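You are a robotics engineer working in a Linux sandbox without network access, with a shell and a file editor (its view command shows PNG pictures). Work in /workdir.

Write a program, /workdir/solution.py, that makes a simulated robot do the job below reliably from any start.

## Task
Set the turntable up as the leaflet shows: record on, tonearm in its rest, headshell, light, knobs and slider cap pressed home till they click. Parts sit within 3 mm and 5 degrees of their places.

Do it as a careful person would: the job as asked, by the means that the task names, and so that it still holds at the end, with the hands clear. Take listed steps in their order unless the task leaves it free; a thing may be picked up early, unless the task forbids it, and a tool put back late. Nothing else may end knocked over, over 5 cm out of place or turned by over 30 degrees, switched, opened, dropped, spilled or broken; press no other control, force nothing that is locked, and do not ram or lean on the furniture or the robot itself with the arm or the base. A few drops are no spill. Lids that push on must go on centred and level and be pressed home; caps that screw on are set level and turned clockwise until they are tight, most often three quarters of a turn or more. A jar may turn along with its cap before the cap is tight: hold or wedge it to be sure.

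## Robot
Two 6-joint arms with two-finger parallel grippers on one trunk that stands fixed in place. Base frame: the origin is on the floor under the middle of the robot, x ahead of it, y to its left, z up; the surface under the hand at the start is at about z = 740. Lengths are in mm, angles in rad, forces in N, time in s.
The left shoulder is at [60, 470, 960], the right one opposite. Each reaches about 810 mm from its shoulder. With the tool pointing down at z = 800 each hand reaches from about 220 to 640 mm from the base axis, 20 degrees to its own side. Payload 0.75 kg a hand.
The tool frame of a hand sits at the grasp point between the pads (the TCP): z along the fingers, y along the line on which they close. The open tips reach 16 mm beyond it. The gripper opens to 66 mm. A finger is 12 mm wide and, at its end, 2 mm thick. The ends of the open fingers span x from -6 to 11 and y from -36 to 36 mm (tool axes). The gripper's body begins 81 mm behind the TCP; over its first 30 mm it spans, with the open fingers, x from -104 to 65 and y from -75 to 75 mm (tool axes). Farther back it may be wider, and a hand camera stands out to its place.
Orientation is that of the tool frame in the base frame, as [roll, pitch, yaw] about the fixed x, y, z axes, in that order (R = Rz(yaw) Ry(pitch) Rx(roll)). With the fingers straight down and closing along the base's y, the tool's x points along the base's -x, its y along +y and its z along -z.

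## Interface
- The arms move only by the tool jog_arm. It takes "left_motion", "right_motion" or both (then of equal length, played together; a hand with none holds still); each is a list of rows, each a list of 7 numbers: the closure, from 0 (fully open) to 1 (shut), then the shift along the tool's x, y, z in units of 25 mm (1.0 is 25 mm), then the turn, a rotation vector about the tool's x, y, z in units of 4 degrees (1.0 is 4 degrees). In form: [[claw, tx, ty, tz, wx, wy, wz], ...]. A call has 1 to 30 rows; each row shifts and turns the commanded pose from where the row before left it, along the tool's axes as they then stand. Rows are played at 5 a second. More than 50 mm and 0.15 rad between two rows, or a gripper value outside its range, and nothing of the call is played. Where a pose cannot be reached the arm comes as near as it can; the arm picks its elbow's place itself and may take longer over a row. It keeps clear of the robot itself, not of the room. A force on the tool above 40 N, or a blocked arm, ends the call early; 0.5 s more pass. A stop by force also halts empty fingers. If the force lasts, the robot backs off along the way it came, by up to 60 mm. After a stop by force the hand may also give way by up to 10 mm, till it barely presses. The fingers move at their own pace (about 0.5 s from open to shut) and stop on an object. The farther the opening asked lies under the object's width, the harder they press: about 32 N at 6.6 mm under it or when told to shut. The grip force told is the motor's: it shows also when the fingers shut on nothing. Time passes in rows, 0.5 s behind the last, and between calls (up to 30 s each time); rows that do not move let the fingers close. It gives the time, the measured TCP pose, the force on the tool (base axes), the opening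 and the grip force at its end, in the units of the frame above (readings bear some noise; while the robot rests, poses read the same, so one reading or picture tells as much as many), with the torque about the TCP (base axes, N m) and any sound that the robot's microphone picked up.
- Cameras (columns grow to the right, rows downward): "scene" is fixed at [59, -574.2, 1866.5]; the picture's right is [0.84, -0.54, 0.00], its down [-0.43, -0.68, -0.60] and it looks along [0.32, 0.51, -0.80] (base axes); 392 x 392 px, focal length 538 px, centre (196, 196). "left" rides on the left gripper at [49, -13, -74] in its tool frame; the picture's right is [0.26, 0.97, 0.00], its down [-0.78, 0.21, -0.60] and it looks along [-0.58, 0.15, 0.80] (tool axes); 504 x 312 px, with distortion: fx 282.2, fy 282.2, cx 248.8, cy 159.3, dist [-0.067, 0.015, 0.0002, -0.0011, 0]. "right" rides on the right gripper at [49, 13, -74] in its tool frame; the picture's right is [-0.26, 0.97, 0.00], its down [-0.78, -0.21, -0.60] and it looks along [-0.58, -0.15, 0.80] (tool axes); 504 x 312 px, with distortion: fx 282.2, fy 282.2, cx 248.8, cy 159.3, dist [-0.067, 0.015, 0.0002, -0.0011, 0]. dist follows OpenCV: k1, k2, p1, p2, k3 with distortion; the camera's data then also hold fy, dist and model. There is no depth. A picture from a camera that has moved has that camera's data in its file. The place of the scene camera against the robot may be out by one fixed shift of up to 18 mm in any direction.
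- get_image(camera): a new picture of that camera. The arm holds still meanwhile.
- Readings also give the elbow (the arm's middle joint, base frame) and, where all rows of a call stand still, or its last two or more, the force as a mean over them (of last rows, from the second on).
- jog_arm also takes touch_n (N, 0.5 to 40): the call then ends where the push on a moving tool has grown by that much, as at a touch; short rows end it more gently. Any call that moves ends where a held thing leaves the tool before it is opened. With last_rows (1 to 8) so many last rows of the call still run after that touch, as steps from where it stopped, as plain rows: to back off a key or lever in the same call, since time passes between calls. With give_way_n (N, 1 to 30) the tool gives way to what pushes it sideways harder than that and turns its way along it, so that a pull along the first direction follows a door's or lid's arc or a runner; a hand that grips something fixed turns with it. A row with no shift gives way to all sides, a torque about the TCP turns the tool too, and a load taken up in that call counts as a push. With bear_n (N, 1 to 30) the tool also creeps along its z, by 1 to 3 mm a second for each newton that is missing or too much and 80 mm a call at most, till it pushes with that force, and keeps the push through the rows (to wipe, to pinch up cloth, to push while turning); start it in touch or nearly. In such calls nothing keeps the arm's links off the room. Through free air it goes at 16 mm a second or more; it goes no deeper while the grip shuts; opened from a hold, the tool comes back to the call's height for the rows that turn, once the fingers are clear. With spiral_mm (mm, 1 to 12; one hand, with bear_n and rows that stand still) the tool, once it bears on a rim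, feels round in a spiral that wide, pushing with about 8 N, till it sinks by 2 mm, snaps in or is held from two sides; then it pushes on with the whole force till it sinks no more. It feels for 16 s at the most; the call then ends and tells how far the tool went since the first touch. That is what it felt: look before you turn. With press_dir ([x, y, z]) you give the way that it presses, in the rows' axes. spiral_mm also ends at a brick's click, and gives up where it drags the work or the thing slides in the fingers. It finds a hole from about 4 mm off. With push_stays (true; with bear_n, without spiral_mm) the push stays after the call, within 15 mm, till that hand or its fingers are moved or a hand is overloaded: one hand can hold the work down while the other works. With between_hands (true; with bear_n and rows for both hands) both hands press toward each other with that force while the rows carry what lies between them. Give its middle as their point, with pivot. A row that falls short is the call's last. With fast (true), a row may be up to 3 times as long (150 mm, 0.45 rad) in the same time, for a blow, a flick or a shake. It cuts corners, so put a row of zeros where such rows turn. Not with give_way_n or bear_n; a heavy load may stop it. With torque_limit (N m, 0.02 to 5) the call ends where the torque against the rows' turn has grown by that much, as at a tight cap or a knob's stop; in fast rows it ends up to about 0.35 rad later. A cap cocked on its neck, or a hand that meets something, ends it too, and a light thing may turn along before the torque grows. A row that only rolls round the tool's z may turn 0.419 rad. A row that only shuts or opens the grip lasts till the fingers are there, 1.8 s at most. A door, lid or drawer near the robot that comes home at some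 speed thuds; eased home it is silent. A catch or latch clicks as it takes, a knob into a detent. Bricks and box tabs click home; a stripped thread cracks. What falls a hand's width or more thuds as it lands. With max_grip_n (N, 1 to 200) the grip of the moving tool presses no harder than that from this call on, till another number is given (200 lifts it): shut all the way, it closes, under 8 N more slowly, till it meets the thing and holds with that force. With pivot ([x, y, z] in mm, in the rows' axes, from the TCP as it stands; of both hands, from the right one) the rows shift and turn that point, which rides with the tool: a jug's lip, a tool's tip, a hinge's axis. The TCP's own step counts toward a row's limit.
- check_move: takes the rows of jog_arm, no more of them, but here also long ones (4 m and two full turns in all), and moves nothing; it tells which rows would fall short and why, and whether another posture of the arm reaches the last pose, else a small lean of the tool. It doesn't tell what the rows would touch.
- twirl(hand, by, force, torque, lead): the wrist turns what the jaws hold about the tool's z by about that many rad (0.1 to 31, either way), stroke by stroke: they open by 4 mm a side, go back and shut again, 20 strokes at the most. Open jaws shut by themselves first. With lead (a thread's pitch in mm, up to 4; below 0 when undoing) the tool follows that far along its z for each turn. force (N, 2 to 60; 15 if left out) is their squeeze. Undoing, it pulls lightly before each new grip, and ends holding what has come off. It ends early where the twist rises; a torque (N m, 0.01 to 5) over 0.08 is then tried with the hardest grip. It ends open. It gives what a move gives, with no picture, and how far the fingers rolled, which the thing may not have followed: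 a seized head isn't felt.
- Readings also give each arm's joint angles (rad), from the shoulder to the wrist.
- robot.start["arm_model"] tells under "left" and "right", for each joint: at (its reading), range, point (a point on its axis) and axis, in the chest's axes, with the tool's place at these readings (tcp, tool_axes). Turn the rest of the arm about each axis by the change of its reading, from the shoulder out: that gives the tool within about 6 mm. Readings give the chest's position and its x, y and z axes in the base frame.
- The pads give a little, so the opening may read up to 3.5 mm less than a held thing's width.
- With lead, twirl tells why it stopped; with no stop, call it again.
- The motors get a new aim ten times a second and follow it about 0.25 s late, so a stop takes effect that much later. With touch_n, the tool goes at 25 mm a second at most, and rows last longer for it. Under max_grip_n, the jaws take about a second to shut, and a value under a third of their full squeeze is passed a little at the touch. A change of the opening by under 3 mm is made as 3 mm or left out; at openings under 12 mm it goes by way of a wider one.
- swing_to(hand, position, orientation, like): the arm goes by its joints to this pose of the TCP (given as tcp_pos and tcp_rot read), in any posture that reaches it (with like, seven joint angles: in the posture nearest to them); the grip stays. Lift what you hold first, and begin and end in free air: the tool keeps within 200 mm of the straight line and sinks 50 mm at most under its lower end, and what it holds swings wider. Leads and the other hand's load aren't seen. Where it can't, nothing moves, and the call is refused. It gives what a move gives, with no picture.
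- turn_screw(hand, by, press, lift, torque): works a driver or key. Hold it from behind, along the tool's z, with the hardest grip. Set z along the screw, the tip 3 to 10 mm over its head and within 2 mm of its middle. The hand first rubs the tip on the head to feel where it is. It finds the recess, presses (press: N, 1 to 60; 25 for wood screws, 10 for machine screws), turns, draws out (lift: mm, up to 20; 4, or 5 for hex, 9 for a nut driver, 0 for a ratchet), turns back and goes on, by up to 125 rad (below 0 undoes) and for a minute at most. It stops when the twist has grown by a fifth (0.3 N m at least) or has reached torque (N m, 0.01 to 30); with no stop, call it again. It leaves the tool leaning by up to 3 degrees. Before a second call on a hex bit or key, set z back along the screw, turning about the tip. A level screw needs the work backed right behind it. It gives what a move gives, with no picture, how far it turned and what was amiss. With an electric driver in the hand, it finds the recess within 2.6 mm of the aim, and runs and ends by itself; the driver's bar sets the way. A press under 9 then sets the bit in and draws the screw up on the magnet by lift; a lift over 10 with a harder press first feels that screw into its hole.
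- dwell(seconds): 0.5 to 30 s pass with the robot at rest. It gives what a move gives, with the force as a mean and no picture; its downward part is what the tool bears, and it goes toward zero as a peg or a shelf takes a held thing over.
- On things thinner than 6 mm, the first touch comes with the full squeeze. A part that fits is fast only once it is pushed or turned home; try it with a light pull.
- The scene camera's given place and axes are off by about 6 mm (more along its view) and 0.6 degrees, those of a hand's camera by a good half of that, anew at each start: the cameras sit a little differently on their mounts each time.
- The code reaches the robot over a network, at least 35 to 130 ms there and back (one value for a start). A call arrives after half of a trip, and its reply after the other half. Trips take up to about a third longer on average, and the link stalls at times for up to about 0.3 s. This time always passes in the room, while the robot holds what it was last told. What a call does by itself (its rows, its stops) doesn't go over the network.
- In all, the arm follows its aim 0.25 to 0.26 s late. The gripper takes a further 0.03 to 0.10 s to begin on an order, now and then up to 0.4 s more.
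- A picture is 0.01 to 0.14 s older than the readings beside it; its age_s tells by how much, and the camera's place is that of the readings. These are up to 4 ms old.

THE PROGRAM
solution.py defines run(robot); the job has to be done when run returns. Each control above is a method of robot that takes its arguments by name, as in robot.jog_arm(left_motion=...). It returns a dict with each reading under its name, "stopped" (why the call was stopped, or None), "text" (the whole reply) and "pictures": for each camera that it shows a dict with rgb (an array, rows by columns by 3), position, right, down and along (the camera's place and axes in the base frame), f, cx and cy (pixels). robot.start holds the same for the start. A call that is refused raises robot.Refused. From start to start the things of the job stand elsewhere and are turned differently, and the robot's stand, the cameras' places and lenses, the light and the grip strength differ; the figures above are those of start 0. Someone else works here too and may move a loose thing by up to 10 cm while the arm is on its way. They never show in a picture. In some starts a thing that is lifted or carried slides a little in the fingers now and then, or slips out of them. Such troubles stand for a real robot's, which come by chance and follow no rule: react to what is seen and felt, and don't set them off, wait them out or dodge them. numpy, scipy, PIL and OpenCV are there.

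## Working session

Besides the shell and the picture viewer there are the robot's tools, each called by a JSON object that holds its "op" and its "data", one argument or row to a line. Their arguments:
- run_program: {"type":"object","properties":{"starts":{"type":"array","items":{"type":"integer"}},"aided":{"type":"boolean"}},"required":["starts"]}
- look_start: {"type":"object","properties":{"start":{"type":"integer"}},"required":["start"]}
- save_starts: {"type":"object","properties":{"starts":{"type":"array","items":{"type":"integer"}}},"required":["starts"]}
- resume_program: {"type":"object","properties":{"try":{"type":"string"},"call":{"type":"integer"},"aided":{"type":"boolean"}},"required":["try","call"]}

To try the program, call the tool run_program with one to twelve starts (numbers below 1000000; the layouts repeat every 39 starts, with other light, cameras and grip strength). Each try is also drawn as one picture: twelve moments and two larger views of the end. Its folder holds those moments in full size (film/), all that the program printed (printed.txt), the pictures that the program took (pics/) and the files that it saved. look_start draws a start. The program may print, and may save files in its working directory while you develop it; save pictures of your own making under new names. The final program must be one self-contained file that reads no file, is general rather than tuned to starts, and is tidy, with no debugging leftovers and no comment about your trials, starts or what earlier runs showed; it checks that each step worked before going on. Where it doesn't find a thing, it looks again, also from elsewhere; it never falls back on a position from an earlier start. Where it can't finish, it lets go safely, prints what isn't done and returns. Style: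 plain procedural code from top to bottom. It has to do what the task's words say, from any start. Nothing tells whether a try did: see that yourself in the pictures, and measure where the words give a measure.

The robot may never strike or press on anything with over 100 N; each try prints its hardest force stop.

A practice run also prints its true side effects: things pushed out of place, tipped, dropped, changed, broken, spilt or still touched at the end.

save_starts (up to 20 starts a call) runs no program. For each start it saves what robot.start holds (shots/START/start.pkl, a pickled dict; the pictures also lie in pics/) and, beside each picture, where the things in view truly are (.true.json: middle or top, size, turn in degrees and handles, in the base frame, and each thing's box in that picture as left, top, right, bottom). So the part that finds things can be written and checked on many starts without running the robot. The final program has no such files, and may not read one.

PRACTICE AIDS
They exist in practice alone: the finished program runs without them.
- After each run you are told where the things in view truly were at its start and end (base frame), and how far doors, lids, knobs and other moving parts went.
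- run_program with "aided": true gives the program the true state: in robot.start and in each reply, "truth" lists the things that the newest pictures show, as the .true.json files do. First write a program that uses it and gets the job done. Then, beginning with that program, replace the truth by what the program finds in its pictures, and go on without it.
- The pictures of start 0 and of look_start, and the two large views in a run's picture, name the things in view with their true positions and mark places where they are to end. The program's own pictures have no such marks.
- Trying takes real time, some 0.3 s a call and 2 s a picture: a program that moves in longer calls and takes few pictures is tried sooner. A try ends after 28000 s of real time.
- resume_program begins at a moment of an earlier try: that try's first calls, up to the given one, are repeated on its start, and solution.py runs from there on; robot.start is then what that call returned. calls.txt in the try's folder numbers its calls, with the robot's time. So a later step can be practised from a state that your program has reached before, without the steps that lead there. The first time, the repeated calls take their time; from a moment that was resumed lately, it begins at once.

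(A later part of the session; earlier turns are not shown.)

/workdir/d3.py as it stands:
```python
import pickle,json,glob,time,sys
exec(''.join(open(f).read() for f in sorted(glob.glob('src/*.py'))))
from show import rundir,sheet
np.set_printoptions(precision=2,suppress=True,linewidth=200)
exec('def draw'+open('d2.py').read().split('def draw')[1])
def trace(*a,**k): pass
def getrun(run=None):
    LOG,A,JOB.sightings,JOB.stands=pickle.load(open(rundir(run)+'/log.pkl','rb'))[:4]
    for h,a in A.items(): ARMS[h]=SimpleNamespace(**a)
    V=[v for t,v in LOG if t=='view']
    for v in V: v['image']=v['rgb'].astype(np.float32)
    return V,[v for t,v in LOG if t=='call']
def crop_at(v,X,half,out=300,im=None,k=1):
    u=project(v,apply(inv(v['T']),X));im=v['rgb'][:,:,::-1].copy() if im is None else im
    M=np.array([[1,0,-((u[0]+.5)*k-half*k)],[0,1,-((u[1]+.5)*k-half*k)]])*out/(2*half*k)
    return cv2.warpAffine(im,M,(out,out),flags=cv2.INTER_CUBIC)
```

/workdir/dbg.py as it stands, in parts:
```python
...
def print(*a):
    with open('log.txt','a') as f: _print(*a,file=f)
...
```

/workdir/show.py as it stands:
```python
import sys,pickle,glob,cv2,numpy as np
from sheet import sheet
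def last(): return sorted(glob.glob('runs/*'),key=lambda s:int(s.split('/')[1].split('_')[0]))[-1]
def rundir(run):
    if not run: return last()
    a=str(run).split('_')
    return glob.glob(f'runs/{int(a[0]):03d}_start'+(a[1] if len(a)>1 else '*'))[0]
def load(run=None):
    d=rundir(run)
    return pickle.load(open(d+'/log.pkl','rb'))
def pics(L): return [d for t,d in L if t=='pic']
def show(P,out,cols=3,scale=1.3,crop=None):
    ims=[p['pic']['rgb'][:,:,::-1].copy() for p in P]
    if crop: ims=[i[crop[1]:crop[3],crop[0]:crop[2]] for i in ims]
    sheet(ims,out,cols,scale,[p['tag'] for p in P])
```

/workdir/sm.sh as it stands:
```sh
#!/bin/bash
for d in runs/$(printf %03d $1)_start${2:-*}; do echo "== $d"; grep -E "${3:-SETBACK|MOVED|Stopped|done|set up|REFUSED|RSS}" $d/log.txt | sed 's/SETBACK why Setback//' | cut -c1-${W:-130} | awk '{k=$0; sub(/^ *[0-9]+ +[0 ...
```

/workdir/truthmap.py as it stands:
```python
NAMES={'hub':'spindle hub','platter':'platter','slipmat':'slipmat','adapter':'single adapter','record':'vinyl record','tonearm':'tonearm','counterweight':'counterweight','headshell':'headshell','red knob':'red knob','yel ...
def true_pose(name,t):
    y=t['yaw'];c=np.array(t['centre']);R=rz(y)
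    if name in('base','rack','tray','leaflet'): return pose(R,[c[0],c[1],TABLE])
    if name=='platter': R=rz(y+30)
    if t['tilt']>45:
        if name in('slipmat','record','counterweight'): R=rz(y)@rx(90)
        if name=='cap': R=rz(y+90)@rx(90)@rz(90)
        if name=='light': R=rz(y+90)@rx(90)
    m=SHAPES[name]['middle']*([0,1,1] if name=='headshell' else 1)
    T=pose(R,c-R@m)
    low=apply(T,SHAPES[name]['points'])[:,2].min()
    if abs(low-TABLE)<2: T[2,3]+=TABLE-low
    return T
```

```bash
cd /workdir && sed -i 's/SETBACK|MOVED|Stopped|done|set up/SETBACK|MOVED|Stopped|Not done|set up/' sm.sh && grep -A14 CRASH runs/042_start141/log.txt | tail -8; for s in 141 152 204 205 142 131; do echo == $s; grep -E "over|nudge|TRUE counterw" runs/042_start$s/log.txt; done; cat src/80_handle.py
```

```text
  File "solution.py", line 2136, in check_tonearm
    sightings += [(found.support, T)] * found.good
                 ~~~~~~~~~~~~~~~~~~~~~^~~~~~~~~~~~
TypeError: can't multiply sequence by non-int of type 'numpy.bool'

 701 1166 crash why can't multiply sequence by non-int of type 'numpy.bool'
Stopped: can't multiply sequence by non-int of type 'numpy.bool'
The turntable is set up.
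== 141
     TRUE counterweight [ 1.   0.  -1.3] tilt 88 yaw -1
 701 1166 over name headshell off [1.3 -0.5 -5.5] turn 2.5
     TRUE counterweight [-0.28  5.05 -0.3 ] tilt 90 yaw 1
== 152
 413  686 nudge error 3.4
 428  707 nudge error 0.8
     TRUE counterweight [ 0.11 -0.94 -1.3 ] tilt 89 yaw -1
 768 1243 over name headshell off [1.3 -0.1 -1.9] turn 1.1
 773 1249 over name counterweight off [-0.0 -3.7 -0.0]
 776 1252 over name headshell off [1.8 -0.6 -5.1] turn 2.5
 779 1254 over name counterweight off [-0.1 -3.7 -0.0]
 782 1256 over name headshell off [1.9 -0.6 -5.5] turn 2.7
 785 1259 over name counterweight off [-0.1 -3.7 -0.0]
 788 1261 over name headshell off [1.7 -0.6 -5.1] turn 2.5
 791 1264 over name counterweight off [-0.1 -3.7 -0.0]
 794 1266 over name headshell off [1.7 -0.6 -5.3] turn 2.7
 797 1268 over name counterweight off [-0.1 -3.6 -0.0]
 800 1271 over name headshell off [1.5 -0.4 -4.1] turn 2.0
 803 1273 over name counterweight off [-0.1 -3.6 -0.1]
 806 1276 over name headshell off [1.7 -0.6 -5.6] turn 2.7
 809 1278 over name counterweight off [-0.1 -3.7 -0.0]
 812 1280 over name headshell off [1.7 -0.6 -5.8] turn 2.8
 815 1283 over name counterweight off [-0.0 -3.7 -0.0]
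 818 1285 over name headshell off [1.8 -0.6 -5.7] turn 2.8
 821 1288 over name counterweight off [-0.0 -3.7 -0.0]
     TRUE counterweight [ 0.15 -3.18 -0.3 ] tilt 90 yaw 1
== 204
 322  513 nudge error -2.0
 335  532 nudge error 2.4
 348  550 nudge error 0.1
     TRUE counterweight [ 0.95 -0.84 -1.3 ] tilt 92 yaw 179
 640 1038 over name headshell off [-0.8 -1.0 -3.9] turn 2.0
     TRUE counterweight [ 0.86 -1.84 -0.3 ] tilt 90 yaw 179
== 205
     TRUE counterweight [ 0.02  0.37 -1.3 ] tilt 88 yaw -2
 663 1148 over name headshell off [0.4 -0.6 -2.2] turn 1.2
 668 1154 over name counterweight off [-0.6 0.2 -0.1]
     TRUE counterweight [-0.17 -0.61 -0.3 ] tilt 90 yaw 0
== 142
     TRUE counterweight [ 0.48 -0.61 -1.3 ] tilt 92 yaw -178
 711 1171 over name headshell off [0.0 -1.0 -2.1] turn 1.3
 714 1173 over name counterweight off [-0.3 -0.6 -0.1]
     TRUE counterweight [-0.52 -0.7  -0.3 ] tilt 90 yaw -180
== 131
     TRUE counterweight [-0.63  0.01 -1.3 ] tilt 92 yaw -179
 768 1317 over name headshell off [-0.2 -1.4 -2.9] turn 1.8
 771 1320 over name counterweight off [0.1 0.6 -0.1]
     TRUE counterweight [ 0.39  0.99 -0.3 ] tilt 90 yaw -180
# ---------------------------------------------------------------- picking up and putting down

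def check_hold(hand):
    """Makes sure that the part is still between the fingers. Gives a picture, and whether it shows how the part sits."""
    if ARMS[hand].width < EMPTY_WIDTH:
        raise Setback(f"the {ARMS[hand].held} has left the fingers")
    view = take_picture(hand)
    return view, sight_held(view, hand)


def reach_for(leg):
    """Takes an open hand to just short of the start of a leg, and gives its picture from there."""
    park(OTHER[leg.hand])
    if leg.start.opening < ARMS[leg.hand].width:
        set_opening(leg.hand, leg.start.opening)
    go_to(leg.hand, leg.start.tool @ shift(0, 0, -STANDOFF), leg.start.back)
    set_opening(leg.hand, leg.start.opening)
    return take_picture(leg.hand)


def is_cornered(leg):
    """Whether fingers that met a part askew have it by its corners, instead of having turned it."""
    return leg.start.askew and ARMS[leg.hand].width + PAD_GIVE > leg.width + 2


def take_hold(name, leg):
    """Shuts the fingers on a thing at its noted place. Gives how it then sits in the hand."""
    hand, arm, stance = leg.hand, ARMS[leg.hand], leg.start
    T = PLACES[name] @ inv(stance.pose) @ stance.tool
    if norm(T[:3, 3] - stance.tool[:3, 3]) > 12 or angle_between(T, stance.tool) > 15:
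        raise Setback(f"the {name} has been moved")
    arm.retreat = T @ shift(0, 0, -STANDOFF)
    glide(hand, T @ shift(0, 0, -16), pace=8)
    settle(hand, T @ shift(0, 0, -16), TIP, 1.8, T[:3, 2])
    glide(hand, T, pace=5)
    if gap_between(tool_pose(hand), T, TIP)[:3] @ T[:3, 2] > 5:
        raise Setback(f"the fingers met something on the way to the {name}")
    settle(hand, T, TIP, 1.3)
    trace("settled", miss=gap_between(tool_pose(hand), T, TIP))
    set_opening(hand, 0)
    trace("shut", width=arm.width, wanted=leg.width, miss=gap_between(tool_pose(hand), T, TIP))
    if arm.width < EMPTY_WIDTH or not -4.5 < arm.width + PAD_GIVE - leg.width < (12 if stance.askew else 4.5):
        set_opening(hand, stance.opening)
        raise Setback(f"the fingers didn't shut on the {name} as they should")
    return inv(tool_pose(hand)) @ (PLACES[name] if is_cornered(leg) else T @ stance.hold)


def pick_up(name, leg):
    hand, arm, view = leg.hand, ARMS[leg.hand], reach_for(leg)
    PLACES[name] = leg.start.pose
    sight_lying(view, name)
    arm.hold = take_hold(name, leg)
    arm.held, arm.retreat = name, moved(tool_pose(hand), leg.start.leave)
    forget(name)
    JOB.handled.add(name)
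    arm.mishaps = 2 if is_cornered(leg) else 0
    withdraw(hand)
    check_hold(hand)


def ease_off(hand):
    """Takes away the push that a hand has built up."""
    arm = ARMS[hand]
    play(hand, np.linspace(arm.aim, aim_for(hand, arm.q, 0), 5)[1:])


def note_release(hand):
    """Notes that what a hand holds now lies where the hand has it."""
    arm = ARMS[hand]
    JOB.ends_known.add(arm.held)
    PLACES[arm.held], JOB.evidence[arm.held], arm.held = tool_pose(hand) @ arm.hold, LEAST_EVIDENCE, None


def back_away(hand, opening):
    """Opens the fingers and draws them back."""
    set_opening(hand, opening)
    ARMS[hand].retreat = tool_pose(hand) @ shift(0, 0, -STANDOFF)
    withdraw(hand)


def let_go(hand, opening):
    ease_off(hand)
    note_release(hand)
    back_away(hand, opening)


def lower_onto_table(hand, T, opening):
    ARMS[hand].retreat = tool_pose(hand)
    glide(hand, moved(T, 4 * UP), pace=6)
    glide(hand, moved(T, -1.5 * UP), pace=3, free=False)
    trace("down", miss=gap_between(tool_pose(hand), T, TIP))
    let_go(hand, opening)


def set_down(name, leg):
    """Stands a part on the table, to take it anew."""
    hand, stance = leg.hand, leg.end
    go_to(hand, moved(stance.tool, stance.leave), stance.away)
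    check_hold(hand)
    lower_onto_table(hand, stance.pose @ inv(ARMS[hand].hold), stance.opening)
    sight_lying(take_picture(hand), name)


def put_aside(hand):
    """Puts what a hand holds down on a free spot, whichever way up."""
    arm = ARMS[hand]
    points = np.vstack([apply(arm.hold, SHAPES[arm.held]["points"]), finger_shape(arm.width + 12)["points"]])
    spots = free_spots(arm.held, np.vstack([circle_points(share * SHAPES[arm.held]["radius"], 0) for share in (0.4, 1)]))
    middle = apply(arm.hold, SHAPES[arm.held]["middle"])
    poses = np.array([pose(R, spot - R @ middle * [1, 1, 0] + (32 - (points @ R[2]).min()) * UP)
                      for spot in spots for R in downward_turns(hand, spot)]).reshape(-1, 4, 4)
    T = go_to_best(hand, poses, 5 * poses[:, 2, 2] + 5 * np.abs(poses[:, 2, 1]), 15)
    if T is None:
        raise Setback(f"there is no room to put the {arm.held} down")
    lower_onto_table(hand, moved(T, -29 * UP), arm.width + 12)


def drag(hand, end):
    """Takes the tool and the thing that it has hold of to the end pose, pulling harder for as long as it lags."""
    arm, start, scale = ARMS[hand], tool_pose(hand), np.repeat([1, 80], 3)
    whole, force, done = gap_between(start, end) * scale, 0, 0
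    step = 6 / norm(whole)
    for _ in range(30):
        q = exact_joints(hand, between(start, end, min(done + step, 1)), arm.q)
        pull = force * (unit(whole[:3]) + 0.3 * UP) @ jacobian(hand, q, TIP)[:3]
        aim = aim_for(hand, q, np.tanh((q - arm.q) / 0.002)) + COMPLIANCE * pull
        if joint_room(hand, q) < 0 or play(hand, np.linspace(arm.aim, aim, 3)[1:], rest=2):
            break
        before, done = done, gap_between(start, tool_pose(hand)) * scale @ whole / (whole @ whole)
        force += 2.5 * (done - before < step / 3)
        trace("tow", done=100 * done, n=force, miss=gap_between(tool_pose(hand), between(start, end, done)), force=arm.force)
        if done > 1 - step / 2 or force > 30:
            break


def tow(thing, goal, leg):
    """Takes hold of the base or the rack and slides it to the goal."""
    hand, view = leg.hand, reach_for(leg)
    if thing == "base":
        sight_base(view)
    else:
        with suppress(Missing):
            sight_lying(view, thing)
    before, hold = PLACES[thing], take_hold(thing, leg)
    drag(hand, goal @ inv(leg.start.pose) @ tool_pose(hand))
    ease_off(hand)
    T = tool_pose(hand) @ hold
    note_slid(thing, pose(rz(heading(T[:3, 0])), [*T[:2, 3], TABLE]))
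    back_away(hand, leg.start.opening)
    if thing == "base":
        add_stand(PLACES["base"])
        calibrate()
        look_for_base(PLACES["base"][:3, 3])
    way = (PLACES[thing] - before)[:3, 3]
    trace("towed", thing=thing, wanted=(goal - before)[:3, 3], way=way, turn=wrap(heading(PLACES[thing][:3, 0]) - heading(before[:3, 0])))
    if norm(way) < 5 and angle_between(PLACES[thing], before) < 5:
        raise Setback(f"the {thing} didn't slide")
    JOB.towed[thing] = JOB.towed.get(thing, 0) + way


# ---------------------------------------------------------------- seating the parts

def seat_frame(view, name, base):
    """The base as seen in a picture, shifted by as much as the part that takes the named one sits off its place."""
    host = PARTS[name].host
    if host not in JOB.seated:
        return base
    nominal, T = PARTS[host].seat, base @ JOB.seated[host]
    doubt, tilt = (0.7, 0.004) if PARTS[host].round else (0.4, 0.025)
    found = measure(view, host, T, T @ shift(0, 0, 8), [doubt, doubt, 0.4, tilt, tilt, 0.012], tries=600)
    actual = inv(base) @ found.T if found.good else JOB.seated[host]
    trace("host", change=step_of(inv(nominal) @ actual))
    return base @ (shift(actual[:3, 3] - nominal[:3, 3]) if PARTS[host].round else actual @ inv(nominal))


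def come_close(hand, entry, way, nose, hover):
    """Comes up to the entry in steps that all go the same way, so that no joint has to turn back at the end."""
    ARMS[hand].retreat = moved(entry, -way * max(hover + 4, (entry - tool_pose(hand))[:3, 3] @ way))
    for left in (0.5 * hover, 0):
        glide(hand, moved(entry, -way * left), pace=4)
    settle(hand, entry, nose, 0.7, way, tries=10)
    trace("close", miss=gap_between(tool_pose(hand), entry, nose))


def wiggle(hand, T, nose, way, radius):
    """Bears lightly on a rim at T while the nose twists and rubs across the hole, each time in a new direction."""
    q, steps = exact_joints(hand, T, ARMS[hand].q), np.arange(29)
    J = jacobian(hand, q, nose)
    spots = radius * np.sin(steps * np.pi / 4)[:, None] * np.c_[np.cos(0.14 * steps), np.sin(0.14 * steps)]
    moves = np.c_[spots @ np.linalg.svd(way[None])[2][1:], np.outer(0.012 * radius * np.sin(steps * np.pi / 7), way)]
    path = q + moves @ np.linalg.pinv(J).T
    aims = aim_for(hand, path[1:], np.tanh(np.diff(path, axis=0) / 0.0007))
    play(hand, aims + COMPLIANCE * (4 * way @ J[:3]), rest=2)


def push_in(hand, T, nose, way, slack):
    """Slides a part onto its seat at T, a few mm at a time, till no more than the slack is left."""
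    def left():
        return gap_between(tool_pose(hand), T, nose)[:3] @ way

    radii = [1.6, 2.2, 3, 4, 5][:2 if JOB.part == "light" and not ARMS[hand].mishaps else 5]
    while left() > slack and JOB.part not in JOB.clicked:
        goal = max(left() - 6, 0)
        glide(hand, moved(T, -way * goal), pace=3, free=False)
        if left() > max(goal + 2.5, slack):
            trace("stuck", goal=goal, left=left(), miss=gap_between(tool_pose(hand), moved(T, -way * left()), nose))
            if not radii:
                raise Setback("the part doesn't go in")
            if left() < 5:
                slack = 5
            wiggle(hand, moved(T, -way * left()), nose, way, radii.pop(0))
    trace("in", left=left(), miss=gap_between(tool_pose(hand), T, nose))


def press(hand, T, point, way, most, lean=np.zeros(3)):
    """Pushes harder step by step, keeping the point in line with T, till something clicks or gives way."""
    arm = ARMS[hand]
    for force in np.arange(2.5, most + 1, 2.5):
        J, gap = jacobian(hand, arm.q, point), gap_between(tool_pose(hand), T, point)
        left = gap[:3] @ way
        if JOB.part in JOB.clicked or left < -4:
            break
        gap[:3] -= left * way
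        step = COMPLIANCE * (2.5 * (way + lean) @ J[:3]) + 0.6 * np.linalg.pinv(J) @ gap
        if play(hand, arm.aim + np.outer([0.5, 1], step), rest=3):
            break
    trace("press", n=force, left=gap_between(tool_pose(hand), T, point)[:3] @ way, miss=gap_between(tool_pose(hand), T, point), force=arm.force)


def bear_down(hand, tops, prices, force):
    """Presses with the shut fingertips on the best of some points of the base's frame. Tells whether it reached one."""
    set_opening(hand, 0)
    base, turns = PLACES["base"], downward_turns(hand, apply(PLACES["base"], tops[0]))
    poses = np.array([pose(R, top + 12 * UP - R @ TIP) for top in apply(base, tops) for R in turns])
    costs = np.repeat(prices, len(turns)) + 8 * poses[:, 2, 2] + 4 * np.abs(poses[:, 2, 1])
    over = go_to_best(hand, poses, costs, 6)
    if over is None:
        return False
    T = moved(sight_base(take_picture(hand)) @ inv(base) @ over, -12 * UP)
    come_close(hand, moved(T, 4 * UP), -UP, TIP, 8)
    glide(hand, moved(T, -UP), pace=3, free=False)
    press(hand, T, TIP, -UP, force)
    return True


def lift_off(hand):
    if ARMS[hand].retreat is not None:
        ease_off(hand)
        withdraw(hand)


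def press_from_above(name):
    """Presses a part that stands on its seat home with the shut fingertips."""
    top = apply(JOB.seated[name], (0, 0, SHAPES[name]["points"][:, 2].max()))
    for hand in nearer_first(PLACES[name][:3, 3]):
        park(OTHER[hand])
        if bear_down(hand, [top], [0], 32.5):
            lift_off(hand)
            return
    raise Setback(f"no hand reaches the top of the {name}")


def trim_weight(hand, T, way):
    """Slides the counterweight along its stub till the camera sees it at its place."""
    for _ in range(8):
        view = check_hold(hand)[0]
        base = seat_frame(view, "counterweight", sight_base(view))
        left = ((base @ PARTS["counterweight"].seat)[:3, 3] - (tool_pose(hand) @ ARMS[hand].hold)[:3, 3]) @ way
        trace("trim", left=left)
        if abs(left) < 0.9:
            break
        goal = moved(T, way * ((tool_pose(hand)[:3, 3] - T[:3, 3]) @ way + left))
        settle(hand, goal, apply(ARMS[hand].hold, (0, 0, 0)), 0.7, tries=5, free=False)


def plug_headshell(hand, T, nose, way):
    """Presses the headshell home while the other hand keeps the base from sliding."""
    other = OTHER[hand]
    bear_down(other, BRACE_SPOTS, np.abs(BRACE_SPOTS[:, 0] - PIVOT[0]) / 60, 17.5)
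    press(hand, T, nose, way, 27.5, lean=-0.25 * UP)
    ease_off(hand)
    lift_off(other)
    if "headshell" not in JOB.clicked:
        raise Setback("the headshell didn't click")


def sight_seated(view, name):
    """Checks a part that has been let go on its seat, and notes it as a piece of the turntable."""
    base, part = sight_base(view), PARTS[name]
    found = measure(view, name, PLACES[name], shift(PLACES[name][:3, 3]), [2, 2, 2, 0.04, 0.04, 0.04])
    off, turn = off_seat(name, found.T, base), heading((inv(base @ part.seat) @ found.T)[:3, 0])
    line = unit((found.T - view["T"])[:3, 3]) @ base[:3, :3]
    trace("result", off=off, tilt=np.degrees(np.arccos(min(1, abs((base @ part.seat)[:3, 2] @ found.T[:3, 2])))))
    if found.count > 25 and found.support < 0.45:
        raise Missing(name)
    if norm(off - 0.6 * (off @ line) * line) > (12 if part.clicks else 4.5) or name == "tonearm" and abs(turn) > 5:
        PLACES[name] = found.T
        raise Setback(f"the {name} is off its place")
    slides = name == "counterweight" or part.clicks and name not in JOB.clicked
    JOB.evidence.pop(name)
    JOB.seated[name] = moved(part.seat, slides * (off @ part.way) * part.way) @ pose(rz(turn))
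    note_base(PLACES["base"])


def weight_error():
    """How far along its stub the counterweight sits from its place."""
    return off_seat("counterweight", JOB.seated["counterweight"], np.eye(4))[1]


def nudge_weight():
    """Looks closely at the counterweight on its stub, and slides it along for as long as it sits off its place."""
    name, part = "counterweight", PARTS["counterweight"]
    stop = make_stop(name, part.holds, seat_poses(name), np.zeros(3))
    leg = next(iter(best_route(name, [stop, stop], part.widths, part.costs)[1]), None)
    if not leg:
        raise Setback("no hand reaches the counterweight")
    hand, seat = leg.hand, inv(PLACES["base"]) @ leg.start.pose
    view = reach_for(leg)
    for tries_left in (3, 2, 1, 0):
        base = sight_base(view)
        found = measure(view, name, base @ part.seat, shift((base @ part.seat)[:3, 3]), [2.5, 2.5, 2, 0.03, 0.03, 0.03])
        error = off_seat(name, found.T, base)[1] if found.good else 0
        trace("nudge", error=error)
        JOB.seated[name] = shift(0, error, 0) @ part.seat
        if abs(error) < 1.4 or not tries_left:
            return
        PLACES[name] = base @ shift(0, error, 0) @ seat
        take_hold(name, leg)
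        with suppress(Setback):
            settle(hand, moved(tool_pose(hand), -error * base[:3, 1]), TIP, 0.5, free=False)
        ease_off(hand)
        back_away(hand, leg.start.opening)
        view = take_picture(hand)


def watch_from_aside(hand, name):
    """Brings the other camera up to look across a hand's sight line, if that is needed. Tells whether it is there."""
    arm, tool = ARMS[hand], tool_pose(hand)
    target, across = apply(tool @ arm.hold, PARTS[name].nose), tool[:3, 1]
    squint = tool[:3, :3] @ ry(SIGHT_SLANT)[:, 2] @ PLACES["base"][:3, :3] @ PARTS[name].way
    across = across * np.sign(across @ (target - SHOULDERS[OTHER[hand]]))
    arm.retreat = tool
    return (abs(squint) < 0.55 or arm.mishaps > 0) and watch(OTHER[hand], target, 230, across - UP)


def sight_at_seat(hand, name, aside):
    """Measures how a part sits in the hand, and gives the frame of its seat."""
    side_view = take_picture(OTHER[hand]) if aside else None
    side_base = sight_base(side_view) if aside else None
    view, seen = check_hold(hand)
    base = sight_base(view)
    if not (aside and sight_from_aside(side_view, hand, side_base @ inv(base) @ tool_pose(hand)) or seen):
        raise Setback(f"the {name} isn't in the fingers as it should be")
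    return seat_frame(view, name, base)


def seat_part(name, leg):
    hand, arm, stance, part = leg.hand, ARMS[leg.hand], leg.end, PARTS[name]
    seat, hover = inv(PLACES["base"]) @ stance.pose, inv(PLACES["base"]) @ moved(stance.tool, stance.leave)
    go_to(hand, PLACES["base"] @ hover @ shift(0, 0, -25), stance.away)
    glide(hand, sight_base(take_picture(hand)) @ hover, pace=8)
    aside = watch_from_aside(hand, name)
    base = sight_at_seat(hand, name, aside)
    T, way, nose = base @ seat @ inv(arm.hold), base[:3, :3] @ part.way, apply(arm.hold, part.nose)
    come_close(hand, moved(T, -way * (part.engaged + 1.5)), way, nose, min(part.hover, 12) - 1.5)
    push_in(hand, T, nose, way, min(part.engaged - 3.5, 7.5) if part.clicks else 2.5)
    if name == "counterweight":
        trim_weight(hand, T, way)
    elif name == "headshell" and name not in JOB.clicked:
        plug_headshell(hand, T, nose, way)
    else:
        press(hand, T, nose, way, 27.5 if part.clicks else 5)
    if part.clicks and name not in JOB.clicked:
        base = sight_at_seat(hand, name, aside)
        if norm(np.cross(gap_between(tool_pose(hand) @ arm.hold, base @ seat, part.nose)[:3], way)) > 3:
            raise Setback(f"the {name} went in beside its place")
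    let_go(hand, stance.opening)
    sight_seated(take_picture(hand), name)
    if name == "counterweight" and abs(weight_error()) > 1.6:
        nudge_weight()


def lay_disc(name, leg):
    """Lowers a disc over the spindle, guided by the other hand's camera."""
    hand, arm, stance, part = leg.hand, ARMS[leg.hand], leg.end, PARTS[name]
    watcher, middle = OTHER[hand], apply(inv(PLACES["base"]) @ stance.pose, (0, 0, 1))

    def look(sizes):
        view = take_picture(watcher)
        base = seat_frame(view, name, sight_base(view))
        found = measure(view, name, tool_pose(hand) @ arm.hold, tool_pose(hand) @ shift(0, 0, 85), sizes)
        if not found.good:
            found = measure(view, name, tool_pose(hand) @ arm.hold, tool_pose(hand), [5, 1, 5, 0.06, 0.25, 0.06], 8000)
        trace("disc", change=step_of(inv(tool_pose(hand)) @ found.T @ inv(arm.hold)), off=(inv(base @ part.seat) @ found.T)[:3, 3])
        if not found.good:
            raise Setback(f"the {name} isn't in the fingers as it should be")
        arm.hold = inv(tool_pose(hand)) @ found.T
        hole = apply(arm.hold, (0, 0, 1))
        return moved(stance.tool, apply(base, middle) - apply(stance.tool, hole)), hole

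    go_to(hand, moved(stance.tool, stance.leave + 25 * UP), stance.away)
    glide(hand, moved(stance.tool, stance.leave), pace=8)
    check_hold(hand)
    arm.retreat = tool_pose(hand)
    if not watch(watcher, apply(PLACES["base"], (-30, 5, DECK + 40)), 270):
        raise Setback("the spindle can't be watched")
    T, hole = look([4, 2, 4, 0.04, 0.01, 0.04])
    come_close(hand, moved(T, UP * (part.engaged + 1.5)), -UP, hole, 10)
    T, hole = look([1, 1, 1, 0.01, 0.01, 0.01])
    settle(hand, moved(T, UP * (part.engaged + 1.5)), hole, 0.6, UP, tries=10)
    push_in(hand, T, hole, -UP, 3.5)
    let_go(hand, 14)
    PLACES[name] = PLACES["base"] @ part.seat
    sight_seated(take_picture(watcher), name)
```

```bash
cd /workdir && cat lg.sh; sed -n '/SNAP.*slipmat/,/SNAP.*record/p' runs/042_start127/log.txt | grep -vE 'v[0-9]+ support' | cut -c1-170 | head -70
```

```text
#!/bin/bash
# lg.sh run start [from part] [to part]
d=$(ls -d runs/$(printf %03d $1)_start${2:-*} | head -1); grep -v "stops so far: [0-9]*, the hardest at [0-9]* N *$" $d/log.txt | sed -n "/SNAP.* ${3:-hub}/,/SNAP.* ${4:-ZZZ}/p" | cut -c1-${W:-150}
SNAP 191 slipmat
 191  322 PLAN slipmat 3.2 L0/84(cam below)
 200  335 settled miss [0.1 0.7 0.8 0.2 0.4 0.1]
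 201  337 shut width 1.1 wanted 2 miss [0.9 0.6 1.5 0.2 0.1 0.1]
 203  340 hold change [0.1 0.7 -1.1 -0.0 1.0 -0.3]
     MOVED 204 vinyl record [ 79.  -2. -12.] turn -1 tilt 42
     MOVED 204 record rack [30. -1. 33.] turn 0 tilt 46
 205  344 swing refused q [0.3 0.3 1.7 -0.2 0.4 1.7] to [0.3 0.6 2.2 -0.6 -1.1 1.7]
     MOVED 205 vinyl record [ 16.  -1. -12.] turn 0 tilt 31
     MOVED 205 record rack [12.  0.  4.] turn 0 tilt 57
 210  358 hold change [0.1 0.3 0.1 -0.1 1.4 -1.2]
 214  362 host change [0.0 0.0 0.0 -0.0 -0.0 -150.0]
 214  362 disc change [-5.8 1.5 1.1 0.1 -0.0 1.1] off [-2.1 3.8 36.7]
 225  377 close miss [0.5 -0.3 0.5 -0.1 0.2 -0.1]
 226  377 host change [0.0 0.0 0.0 -0.0 -0.0 -150.0]
 226  377 disc change [0.4 0.5 0.2 0.1 -0.0 -0.0] off [0.1 -0.4 25.7]
 228  381 stuck goal 3.7 left 9.2 miss [-2.2 0.4 0.0 0.3 0.9 -0.0]
 229  388 in left 0.2 miss [0.6 -1.7 -0.2 -1.0 -1.0 -0.6]
 233  394 result off [-0.6 0.7 -1.0] tilt 0.2
     TRUE slipmat [0.05 0.02 0.5 ] tilt 180 yaw -55
SNAP 233 adapter
 233  394 PLAN adapter 3.5 L23/22(cam below)
 246  416 settled miss [-0.3 0.5 0.2 0.1 -0.0 0.1]
 247  417 shut width 35.9 wanted 37.4 miss [-0.8 0.2 -0.1 -0.0 0.2 0.2]
 249  419 hold change [0.2 0.6 -0.8 -0.2 0.4 0.3]
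 255  425 hold change [-0.0 -0.1 0.0 -0.2 0.0 0.4]
 255  425 host change [0.0 0.0 0.0 -0.0 -0.0 -150.0]
 258  430 close miss [0.3 -0.1 -0.3 -0.0 0.3 0.2]
 263  439 in left 0.9 miss [-0.4 -0.2 -0.9 0.2 0.0 -0.0]
 265  442 press n 5.0 left 0.0 miss [-0.6 -0.3 -0.0 0.1 0.1 -0.0] force [1.2 -0.3 9.3]
 269  448 result off [0.2 0.2 0.1] tilt 0.1
     TRUE adapter [0.05 0.02 0.5 ] tilt 0 yaw -164
SNAP 269 record
```

```bash
cd /workdir && sed -n '/SNAP.*slipmat/,/SNAP.*adapter/p' runs/042_start127/log.txt | cut -c1-170 | head -24; sed -n 190,210p runs/042_start127/calls.txt | cut -c1-200; cat sv.py; cat d4.py
```

```text
SNAP 191 slipmat
 191  322 PLAN slipmat 3.2 L0/84(cam below)
 196  328 slipmat v42 support 0.92 count 124 surprise 0.4
 200  335 settled miss [0.1 0.7 0.8 0.2 0.4 0.1]
 201  337 shut width 1.1 wanted 2 miss [0.9 0.6 1.5 0.2 0.1 0.1]
 203  340 slipmat v43 support 0.85 count 82 surprise 1.4
 203  340 hold change [0.1 0.7 -1.1 -0.0 1.0 -0.3]
     MOVED 204 vinyl record [ 79.  -2. -12.] turn -1 tilt 42
     MOVED 204 record rack [30. -1. 33.] turn 0 tilt 46
 205  344 swing refused q [0.3 0.3 1.7 -0.2 0.4 1.7] to [0.3 0.6 2.2 -0.6 -1.1 1.7]
     MOVED 205 vinyl record [ 16.  -1. -12.] turn 0 tilt 31
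     MOVED 205 record rack [12.  0.  4.] turn 0 tilt 57
 210  358 slipmat v44 support 0.81 count 86 surprise 1.0
 210  358 hold change [0.1 0.3 0.1 -0.1 1.4 -1.2]
 214  362 base v45 support 0.96 count 387 surprise 0.8
 214  362 hub v45 support 0.00 count 0 surprise 0.0
 214  362 host change [0.0 0.0 0.0 -0.0 -0.0 -150.0]
 214  362 slipmat v45 support 0.94 count 665 surprise 1.7
 214  362 disc change [-5.8 1.5 1.1 0.1 -0.0 1.1] off [-2.1 3.8 36.7]
 225  377 close miss [0.5 -0.3 0.5 -0.1 0.2 -0.1]
 226  377 base v46 support 0.96 count 394 surprise 0.4
 226  377 hub v46 support 0.00 count 0 surprise 0.0
 226  377 host change [0.0 0.0 0.0 -0.0 -0.0 -150.0]
 226  377 slipmat v46 support 0.96 count 678 surprise 0.6
190 322.5 s jog_arm
191 322.6 s get_image
192 324.7 s jog_arm
193 326.1 s swing_to
194 327.3 s swing_to
195 328.5 s jog_arm
196 328.6 s get_image
197 330.8 s jog_arm
198 332.0 s jog_arm
199 334.1 s jog_arm
200 335.3 s jog_arm
201 336.7 s jog_arm
202 339.6 s jog_arm
203 339.6 s get_image
204 341.6 s swing_to
205 343.5 s swing_to
206 350.2 s jog_arm
207 354.6 s jog_arm
208 355.9 s jog_arm
209 357.9 s jog_arm
210 357.9 s get_image
# sv.py run view:name ... -> crops with fits drawn
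from d4 import *
run=sys.argv[1];V,C=getrun(run)
if not PARTS: SHAPES['base']=base_shape();SHAPES.update(bystander_shapes());describe_parts()
ims=[];lab=[]
for a in sys.argv[2:]:
    i,_,name=a.partition(':');v=V[int(i)]
    if not name:
        im=None
        for tag,f in v.get('fits',[]): im=draw(v,f,2,im=im)
        ims.append(cv2.resize(v['rgb'][:,:,::-1],None,fx=2,fy=2,interpolation=cv2.INTER_CUBIC) if im is None else im);lab.append(a);continue
    tag,f=[x for x in v['fits'] if x[0].startswith(name)][-1]
    X=apply(f['T'],SHAPES[tag]['middle']);half=max(25,1.4*SHAPES[tag]['radius']*v['f']/X[2])
    ims.append(crop_at(v,apply(v['T'],X),half,330,draw(v,f,4),4));lab.append(a)
big=ims[0].shape[1]>400
sheet(ims,'v/a.png',(2 if len(ims)>1 else 1) if big else min(4,len(ims)),0.65 if big and len(ims)>1 else 1,lab)
from d3 import *
exec(open('truthmap.py').read())
TRUTH={}
def load_snap(run,n):
    n,A,J,P,T=pickle.load(open(rundir(run)+'/snap%d.pkl'%n,'rb'));vars(JOB).update(J);PLACES.clear();PLACES.update(P);TRUTH.update(T)
    for h,a in A.items(): ARMS[h]=SimpleNamespace(**a)
    if not PARTS: SHAPES['base']=base_shape();SHAPES['hand']=hand_shape();JOB.false_alarms=0;SHAPES.update(bystander_shapes());describe_parts()
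def why(hand,q):
    c,r=arm_spheres(hand,q[None]);o={'floor/trunk':clearance(c,r,list(PLACES))[0]}
    for k in PLACES: o[k]=clearance(c,r,[j for j in PLACES if j!=k],table=False)[0]
    o['all']=arm_clearance(hand,q[None])[0]
    return {k:round(float(v),1) for k,v in o.items() if v<25}
```

```bash
cd /workdir && cat src/50_move.py src/55_travel.py
```

```text
# ---------------------------------------------------------------- moving the arms

def read_pose(reply, hand):
    return pose(Rotation.from_euler("xyz", reply[hand + "_tcp_rot"]).as_matrix(), reply[hand + "_tcp_pos"])


def listen(reply):
    """Notes when the part that is being fitted has clicked home."""
    if "snap" in str(reply.get("heard")):
        JOB.clicked.add(JOB.part)
    return reply


def take_readings(reply):
    """Notes a reply. The joint readings are coarse, so they are fused with the finer pose reading."""
    for hand, arm in ARMS.items():
        q = np.delete(reply[hand + "_joint angles"], 2)
        J, weights = jacobian(hand, q), np.repeat([1 / 0.1 ** 2, 1 / 0.001 ** 2], 3)
        miss = gap_between(tool_pose(hand, q, true=False), read_pose(reply, hand))
        arm.q = q + np.linalg.solve((J.T * weights) @ J + np.eye(6) / 0.00055 ** 2, (J.T * weights) @ miss)
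        arm.width = reply[hand + "_gripper_width"]
        arm.force = np.array(reply.get(hand + "_mean force", reply[hand + "_ft_force"]))
    JOB.reply = reply
    return listen(reply)


def play(hand, aims, rest=3):
    """Sends the arm through joint aims, one row each, and lets it come to rest. Tells why it was stopped, if it was."""
    arm = ARMS[hand]
    poses = tool_pose(hand, np.array([arm.aim, *aims]), true=False)
    steps = [step_of(inv(a) @ b) / ROW_UNITS for a, b in zip(poses, poses[1:])] + rest * [np.zeros(6)]
    rows = [[float(arm.claw), *step.tolist()] for step in steps]
    for first in range(0, len(rows), 30):
        try:
            reply = take_readings(JOB.robot.jog_arm(**{hand + "_motion": rows[first:first + 30]}))
        except JOB.robot.Refused as refusal:
            reply = dict(stopped=str(refusal))
        if reply["stopped"]:
            break
    if reply["stopped"]:
        arm.aim, arm.aim_is_sure = arm.q - sag(hand, arm.q), False
    elif len(aims):
        arm.aim = aims[-1]
    return reply["stopped"]


def aim_for(hand, q, way):
    """The aim that brings the joints to q when they go the given way: it leads them by their sag and friction."""
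    return q - sag(hand, q) - ARMS[hand].bias + FRICTION * way


def learn_bias(hand, before, way):
    """Notes what sag and friction leave unexplained in the joints that have just moved the way they were driven."""
    arm = ARMS[hand]
    slipped = ((arm.q - before) * way > 0.002) & arm.aim_is_sure
    arm.bias = np.clip(arm.bias + 0.55 * slipped * (aim_for(hand, arm.q, way) - arm.aim), -0.03, 0.03)


def glide(hand, T, pace=12, rest=3, free=True):
    """Moves the tool straight to T at about pace mm a row. If it is free of any touch, the joints' bias is learnt."""
    arm = ARMS[hand]
    start, path = tool_pose(hand), [arm.q]
    gap = gap_between(start, T)
    count = int(max(norm(gap[:3]) / pace, norm(gap[3:]) / 0.07)) + 1
    for share in np.arange(1, count + 1) / count:
        path.append(exact_joints(hand, between(start, T, share), path[-1]))
    path = np.array(path)
    if joint_room(hand, path[-1]) < -0.1 or norm(gap_between(tool_pose(hand, path[-1]), T)[:3]) > 4:
        raise Setback("a pose is out of reach")
    ways = np.tanh(np.diff(path, axis=0) * count / 0.0015)
    if play(hand, aim_for(hand, path[1:], ways), rest):
        raise Setback("the hand was stopped")
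    if free:
        learn_bias(hand, path[0], ways[-1])


def settle(hand, T, point, within, axis=np.zeros(3), tries=6, free=True):
    """Nudges the tool till the given point of it lies where T has it. Small misses along the axis don't count."""
    arm = ARMS[hand]
    for attempt in range(tries + 1):
        gap = gap_between(tool_pose(hand), T, point)
        gap[:3] -= axis * np.clip(gap[:3] @ axis, -1, 1)
        if norm(gap[:3]) < within and norm(gap[3:]) < 0.02 or attempt == tries:
            return norm(gap[:3])
        J = jacobian(hand, arm.q, point) * np.repeat([1, 40], 3)[:, None]
        damping = np.diag([15, 15, 15, 90, 90, 20]) ** 2
        step = 0.8 * np.linalg.solve(J.T @ J + damping, J.T @ (gap * np.repeat([1, 40], 3)))
        way, before = np.sign(step) * (np.abs(step) * norm(J.T) > 0.2), arm.q
        aim = aim_for(hand, arm.q + step, 0.85 * way)
        aim = np.where(way * (aim - arm.aim) < np.abs(step), arm.aim + step * np.abs(way), aim)
        if play(hand, [aim], rest=2):
            raise Setback("the hand was stopped")
        if free:
            learn_bias(hand, before, way)


def swing(hand, q, halvings=3):
    """Moves the arm by its joints to the readings q, in stretches that each keep close to a straight line."""
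    arm = ARMS[hand]
    arm.retreat = None
    aim = np.clip(aim_for(hand, q, np.tanh((q - arm.q) / 0.05)), *arm.limits.T)
    path = tool_pose(hand, np.linspace(arm.aim, aim, 9), true=False)
    at = path[:, :3, 3]
    curved = norm(at - np.linspace(at[0], at[-1], 9)).max() > 110 or at[:, 2].min() < at[[0, -1], 2].min() - 30
    if halvings and curved:
        middles = arm.q + np.outer([0.5, 0.4, 0.6, 0.3, 0.7, 0.2, 0.8], q - arm.q)
        swing(hand, middles[np.minimum(np.abs(middles[:, 4]), 0.3).argmax()], halvings - 1)
        swing(hand, q, halvings - 1)
        return
    try:
        stopped = take_readings(JOB.robot.swing_to(
            hand=hand, position=at[-1].tolist(), like=np.insert(aim, 2, 0).tolist(),
            orientation=Rotation.from_matrix(path[-1, :3, :3]).as_euler("xyz").tolist()))["stopped"]
    except JOB.robot.Refused:
        trace("swing refused", q=arm.q, to=q)
        stopped = play(hand, np.linspace(arm.aim, aim, int(np.abs(aim - arm.aim).sum() / 0.06) + 2)[1:])
    arm.aim, arm.aim_is_sure = aim, not stopped and np.abs(arm.q - q).max() < 0.25
    if not arm.aim_is_sure:
        arm.aim = arm.q - sag(hand, arm.q)
        raise Setback("a swing went astray")


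def withdraw(hand):
    """Takes a hand back out of close quarters, by the way that was noted for it."""
    arm = ARMS[hand]
    if arm.retreat is not None:
        T, arm.retreat = arm.retreat, None
        glide(hand, T, pace=6, free=False)


def set_opening(hand, width):
    claw = float(np.clip(1 - width / FULL_OPENING, 0, 1))
    if claw != ARMS[hand].claw:
        ARMS[hand].claw = claw
        play(hand, [], rest=3)


def take_picture(hand):
    """A picture of a hand's camera, with the camera's true place."""
    return make_view(hand, listen(JOB.robot.get_image(camera=hand))["pictures"][hand])


def make_view(hand, picture):
    arm = ARMS[hand]
    rgb = np.asarray(picture["rgb"])
    return dict(hand=hand, q=arm.q, width=arm.width, rgb=rgb, image=rgb.astype(np.float32), f=picture["f"],
                fy=picture.get("fy", picture["f"]), cx=picture["cx"] - 0.5, cy=picture["cy"] - 0.5,
                dist=np.array(picture.get("dist", np.zeros(5)), float), T=tool_pose(hand) @ camera_pose(hand))


def wake_up(robot):
    """Sets up what is known about the arms from the start's readings."""
    JOB.robot, JOB.sightings, JOB.stands, JOB.seated, JOB.part, JOB.handled = robot, [], [], {}, None, set()
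    JOB.clicked, JOB.ends_known, JOB.last_seen, JOB.failed_turns, JOB.towed = set(), set(), {}, [], {}
    JOB.setbacks, JOB.false_alarms = Counter(), 0
    JOB.evidence, JOB.bare_table, JOB.table_colour = {}, np.zeros((0, 2)), 140 * TABLE_TINT
    for notes in (PLACES, STOWAGE, THINGS):
        notes.clear()
    for hand in SHOULDERS:
        picture = robot.start["pictures"][hand]
        eye = pose(squared_up(np.c_[picture["right"], picture["down"], picture["along"]]), picture["position"])
        ARMS[hand] = SimpleNamespace(
            limits=np.delete(robot.start["arm_model"][hand]["range"], 2, 0), errors=np.zeros((8, 6)),
            error_poses=[np.eye(4)] * 8, camera=inv(read_pose(robot.start, hand)) @ eye,
            claw=0.0, bias=np.zeros(6), aim_is_sure=False, held=None, hold=None, retreat=None, mishaps=0)
    take_readings(robot.start)
    for hand, arm in ARMS.items():
        arm.aim = arm.q - sag(hand, arm.q)


# ---------------------------------------------------------------- keeping clear of things

def clearance(centres, radii, skip=(), table=True):
    """For each set of spheres, the least gap to the table, the robot's trunk and the things on the table."""
    x, y, z = np.moveaxis(centres, -1, 0)
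    trunk = np.minimum(np.hypot(np.maximum(x - TRUNK_FRONT, 0), np.maximum(np.abs(y) - 350, 0)),
                       np.hypot(np.maximum(x - STAND_FRONT, 0), np.maximum(z - STAND_TOP, 0)))
    gaps = np.minimum(z - TABLE * table - radii, 5 * (trunk - radii))
    radii = np.broadcast_to(radii, gaps.shape)
    for name, T in PLACES.items():
        if name not in skip:
            form, local = SHAPES[name], apply(inv(T), centres)
            near = norm(local - form["middle"]) - radii < form["radius"] + 30
            local, sizes, least = local[near], radii[near], gaps[near]
            for s in form["solids"] if len(local) else ():
                close = norm(local - s["middle"]) - sizes < s["radius"] + 30
                least[close] = np.minimum(least[close], distance_to(s, local[close]) - sizes[close])
            gaps[near] = least
    return np.minimum(gaps.min(-1), 30)


def hand_clearance(hand, poses, width, skip=()):
    spheres = hand_spheres(hand, width)
    return clearance(spheres[:, :3] @ np.swapaxes(poses[:, :3, :3], 1, 2) + poses[:, None, :3, 3], spheres[:, 3], skip)


def forearm_centres(frames):
    return frames[:, 2, None, :3, 3] + frames[:, 2, None, :3, 2] * np.arange(0, 300, 50)[:, None]


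def arm_spheres(hand, q):
    """The centres and radii of spheres round the forearm, the hand and what it holds."""
    arm, frames = ARMS[hand], link_frames(hand, q)
    spheres = hand_spheres(hand, arm.width)
    if arm.held:
        points = SHAPES[arm.held]["points"]
        points = points[np.unique(np.round(points / 12), axis=0, return_index=True)[1]]
        spheres = np.vstack([spheres, np.c_[apply(arm.hold, points), np.zeros(len(points))]])
    centres = spheres[:, :3] @ np.swapaxes(frames[:, 6, :3, :3], 1, 2) + frames[:, 6, None, :3, 3]
    return np.concatenate([centres, forearm_centres(frames)], 1), np.r_[spheres[:, 3], np.full(6, FOREARM_RADIUS)]


def arm_clearance(hand, q):
    """The least gap round an arm for each set of joint readings, the other arm included."""
    centres, radii = arm_spheres(hand, q)
    others, sizes = arm_spheres(OTHER[hand], ARMS[OTHER[hand]].q[None])
    others, sizes = others[0, sizes > 15], sizes[sizes > 15]
    apart = (norm(centres[:, ::3, None] - others) - radii[::3, None] - sizes).min((1, 2)) - 15
    return np.minimum(clearance(centres, radii), apart)


def swing_is_clear(hand, a, b, ends):
    """Whether a swing keeps its distance. Near the given ends (place, gap) of the way it may pass closer."""
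    path = np.linspace(a, b, int(np.abs(b - a).max() / 0.04) + 3)
    at = tool_pose(hand, path)[:, :3, 3]
    wanted = np.min([np.full(len(at), 22.0)] + [gap - 2 + 0.25 * norm(at - place) for place, gap in ends], 0)
    return all((arm_clearance(hand, path[k::4]) > wanted[k::4]).all() for k in (2, 0, 1, 3) if k < len(path))


def raised(hand, q):
    """Postures above the given one, the lowest first."""
    T = tool_pose(hand, q)
    for size in (0.12, 0.25, 0.45, 0.7):
        yield from (q + size * np.array([0, -1, elbow, 0, 0, 0]) for elbow in (0.5, 0, 1))
        yield from (exact_joints(hand, moved(T, size * np.array([ahead, 0, 400])), q) for ahead in (0, 200))


def find_way(hand, goal):
    """Joint readings to swing through on the way to the goal, or None."""
    start = ARMS[hand].q
    pair = np.array([start, goal])
    ends = list(zip(tool_pose(hand, pair)[:, :3, 3], arm_clearance(hand, pair)))
    known = {}

    def is_clear(a, b):
        key = a.tobytes(), b.tobytes()
        if key not in known:
            known[key] = (b is goal or joint_room(hand, b) > 0.03) and swing_is_clear(hand, a, b, ends)
        return known[key]

    if is_clear(start, goal):
        return [goal]
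    firsts, middles, lasts = (list(raised(hand, q)) for q in (start, pair.mean(0), goal))
    ways = [[q] for trio in zip(middles, lasts, firsts) for q in trio]
    firsts = list(islice((q for q in firsts[::-1] if is_clear(start, q)), 6))[::-1] + [start]
    lasts = list(islice((q for q in lasts[::-1] if joint_room(hand, q) > 0.03 and is_clear(q, goal)), 6))[::-1]
    ways += [list(two) for two in product(firsts, lasts)]
    rng = np.random.default_rng(len(JOB.failed_turns))
    ways += [[firsts[rng.integers(len(firsts))], middles[10] + rng.normal(0, 0.4, 6), lasts[rng.integers(len(lasts))]]
             for _ in range(60 * bool(lasts))]
    for way in ways:
        stops = [start, *way, goal]
        if all(is_clear(a, b) for a, b in zip(stops, stops[1:])):
            return stops[1:]
    return None


def parking_joints(hand):
    """A posture high up and to the side, with the hand turned about as it is now."""
    q = ARMS[hand].q
    return np.array([-0.1, -0.55, 1.75, 0, 1.45, np.clip(q[5], -2.6, 2.6)])


def travel(hand, goal):
    """Takes an arm to the joint readings, round the things on the table. The other arm makes room if it has to."""
    way = find_way(hand, goal)
    other = OTHER[hand]
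    if way is None and ARMS[other].retreat is None and norm(ARMS[other].q - parking_joints(other)) > 0.2:
        for q in find_way(other, parking_joints(other)) or []:
            swing(other, q)
        way = find_way(hand, goal)
    if way is None:
        raise Setback("no clear way for the arm")
    for q in way:
        swing(hand, q)


def go_to(hand, T, like):
    travel(hand, exact_joints(hand, T, like))
    play(hand, [], rest=3)


def park(hand):
    if norm(ARMS[hand].q - parking_joints(hand)) > 0.2:
        travel(hand, parking_joints(hand))


def tool_turn(azimuth, tilt, spin):
    """A tool that leans from straight down toward the azimuth. With no spin its camera is on the near side."""
    return rz(azimuth) @ ry(180 - tilt) @ rz(spin)


def go_to_best(hand, poses, costs, gap):
    """Takes the tool to the cheapest pose that is in reach and has the gap round it. Gives that pose, or None."""
    q = np.vstack([rough_joints(hand, poses, side) for side in (1, -1)])
    costs = np.tile(costs, 2) + 0.15 * np.abs(q - ARMS[hand].q).sum(1) + 0.3 * np.abs(q[:, 3])
    order = np.argsort(costs)
    order = order[joint_room(hand, q[order]) > 0.1][:400]
    free = (k for k in order if arm_clearance(hand, q[k][None])[0] > gap)
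    for k in islice(free, 8):
        with suppress(Setback):
            go_to(hand, poses[k % len(poses)], q[k])
            return poses[k % len(poses)]
    return None


def go_to_view(hand, target, distance, turns, costs):
    """Takes the camera to the cheapest free view of the target, with one of the given turns of the tool."""
    spot = apply(camera_pose(hand), distance * VIEW_AIM)
    return go_to_best(hand, np.array([pose(R, target - R @ spot) for R in turns]), costs, 20) is not None


def downward_turns(hand, target):
    """Turns of the tool with which a hand may work at a point."""
    azimuth = heading(target - SHOULDERS[hand])
    return np.array([tool_turn(azimuth + a, tilt, spin)
                     for a, tilt, spin in product(range(-40, 41, 20), range(0, 61, 10), range(0, 360, 30))])


def nearer_first(point):
    return sorted(ARMS, key=lambda hand: -point[1] * SHOULDERS[hand][1])


def watch(hand, target, distance, line=-UP):
    """Takes an empty hand's camera to a view of the target that is as nearly along the line as can be."""
    turns = downward_turns(hand, target)
    costs = 4 * norm(turns @ camera_pose(hand)[:3, :3] @ VIEW_AIM - unit(line))
    there = go_to_view(hand, target, distance, turns, costs)
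    if there and hand_clearance(hand, tool_pose(hand)[None], FULL_OPENING)[0] > 10:
        set_opening(hand, FULL_OPENING)
    return there
```

```bash
cd /workdir && cat > q1.py <<'E'
from d4 import *
V,C=getrun('42_127')
for c in C:
    if 200<=c['n']<=207:
        r=c['r'];print(c['n'],c['name'],r['left_tcp_pos'],np.round(r['left_tcp_rot'],2),np.delete(r['left_joint angles'],2),r['stopped'],r['left_ft_force'])
        if c['name']=='swing_to': print('   ',np.round(c['args']['position']),np.round(c['args']['like'],2))
        for t in r.get('truth') or []:
            if t['name'] in('slipmat','vinyl record','record rack'): print('      ',t['name'],t['centre'],t['yaw'],t['tilt'])
E
python q1.py; sed -n '/def getrun/,/^def /p' d3.py d2.py | head -30; python sv.py 42_127 42 43
```

```text
200 jog_arm [549.3, 375.1, 915.2] [-3.12  0.02 -1.64] [ 0.2   0.53  1.29 -0.02  1.3   1.7 ] None [1.5, -1.9, 2.7]
       slipmat [549.0, 373.0, 832.0] -92.0 90
       vinyl record [607.0, 372.0, 835.0] -92.0 91
       record rack [579.0, 373.0, 760.0] -92.0 0
201 jog_arm [548.7, 375.2, 914.4] [-3.12  0.02 -1.64] [ 0.2   0.53  1.29 -0.02  1.3   1.7 ] None [-5.0, 0.2, 2.0]
       slipmat [548.0, 374.0, 832.0] -91.0 90
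       vinyl record [607.0, 372.0, 835.0] -92.0 91
       record rack [579.0, 373.0, 760.0] -92.0 0
202 jog_arm [548.5, 375.5, 957.6] [-3.12  0.02 -1.64] [ 0.2   0.5   1.2  -0.02  1.42  1.7 ] None [0.6, -0.7, -4.3]
       slipmat [548.0, 374.0, 875.0] -91.0 90
       vinyl record [607.0, 372.0, 835.0] -91.0 91
       record rack [579.0, 373.0, 760.0] -91.0 0
def getrun(run=None):
    LOG,A,JOB.sightings,JOB.stands=pickle.load(open(rundir(run)+'/log.pkl','rb'))[:4]
    for h,a in A.items(): ARMS[h]=SimpleNamespace(**a)
    V=[v for t,v in LOG if t=='view']
    for v in V: v['image']=v['rgb'].astype(np.float32)
    return V,[v for t,v in LOG if t=='call']
def crop_at(v,X,half,out=300,im=None,k=1):Traceback (most recent call last):
  File "/workdir/q1.py", line 5, in <module>
    r=c['r'];print(c['n'],c['name'],r['left_tcp_pos'],np.round(r['left_tcp_rot'],2),np.delete(r['left_joint angles'],2),r['stopped'],r['left_ft_force'])
                                    ~^^^^^^^^^^^^^^^^
KeyError: 'left_tcp_pos'
```

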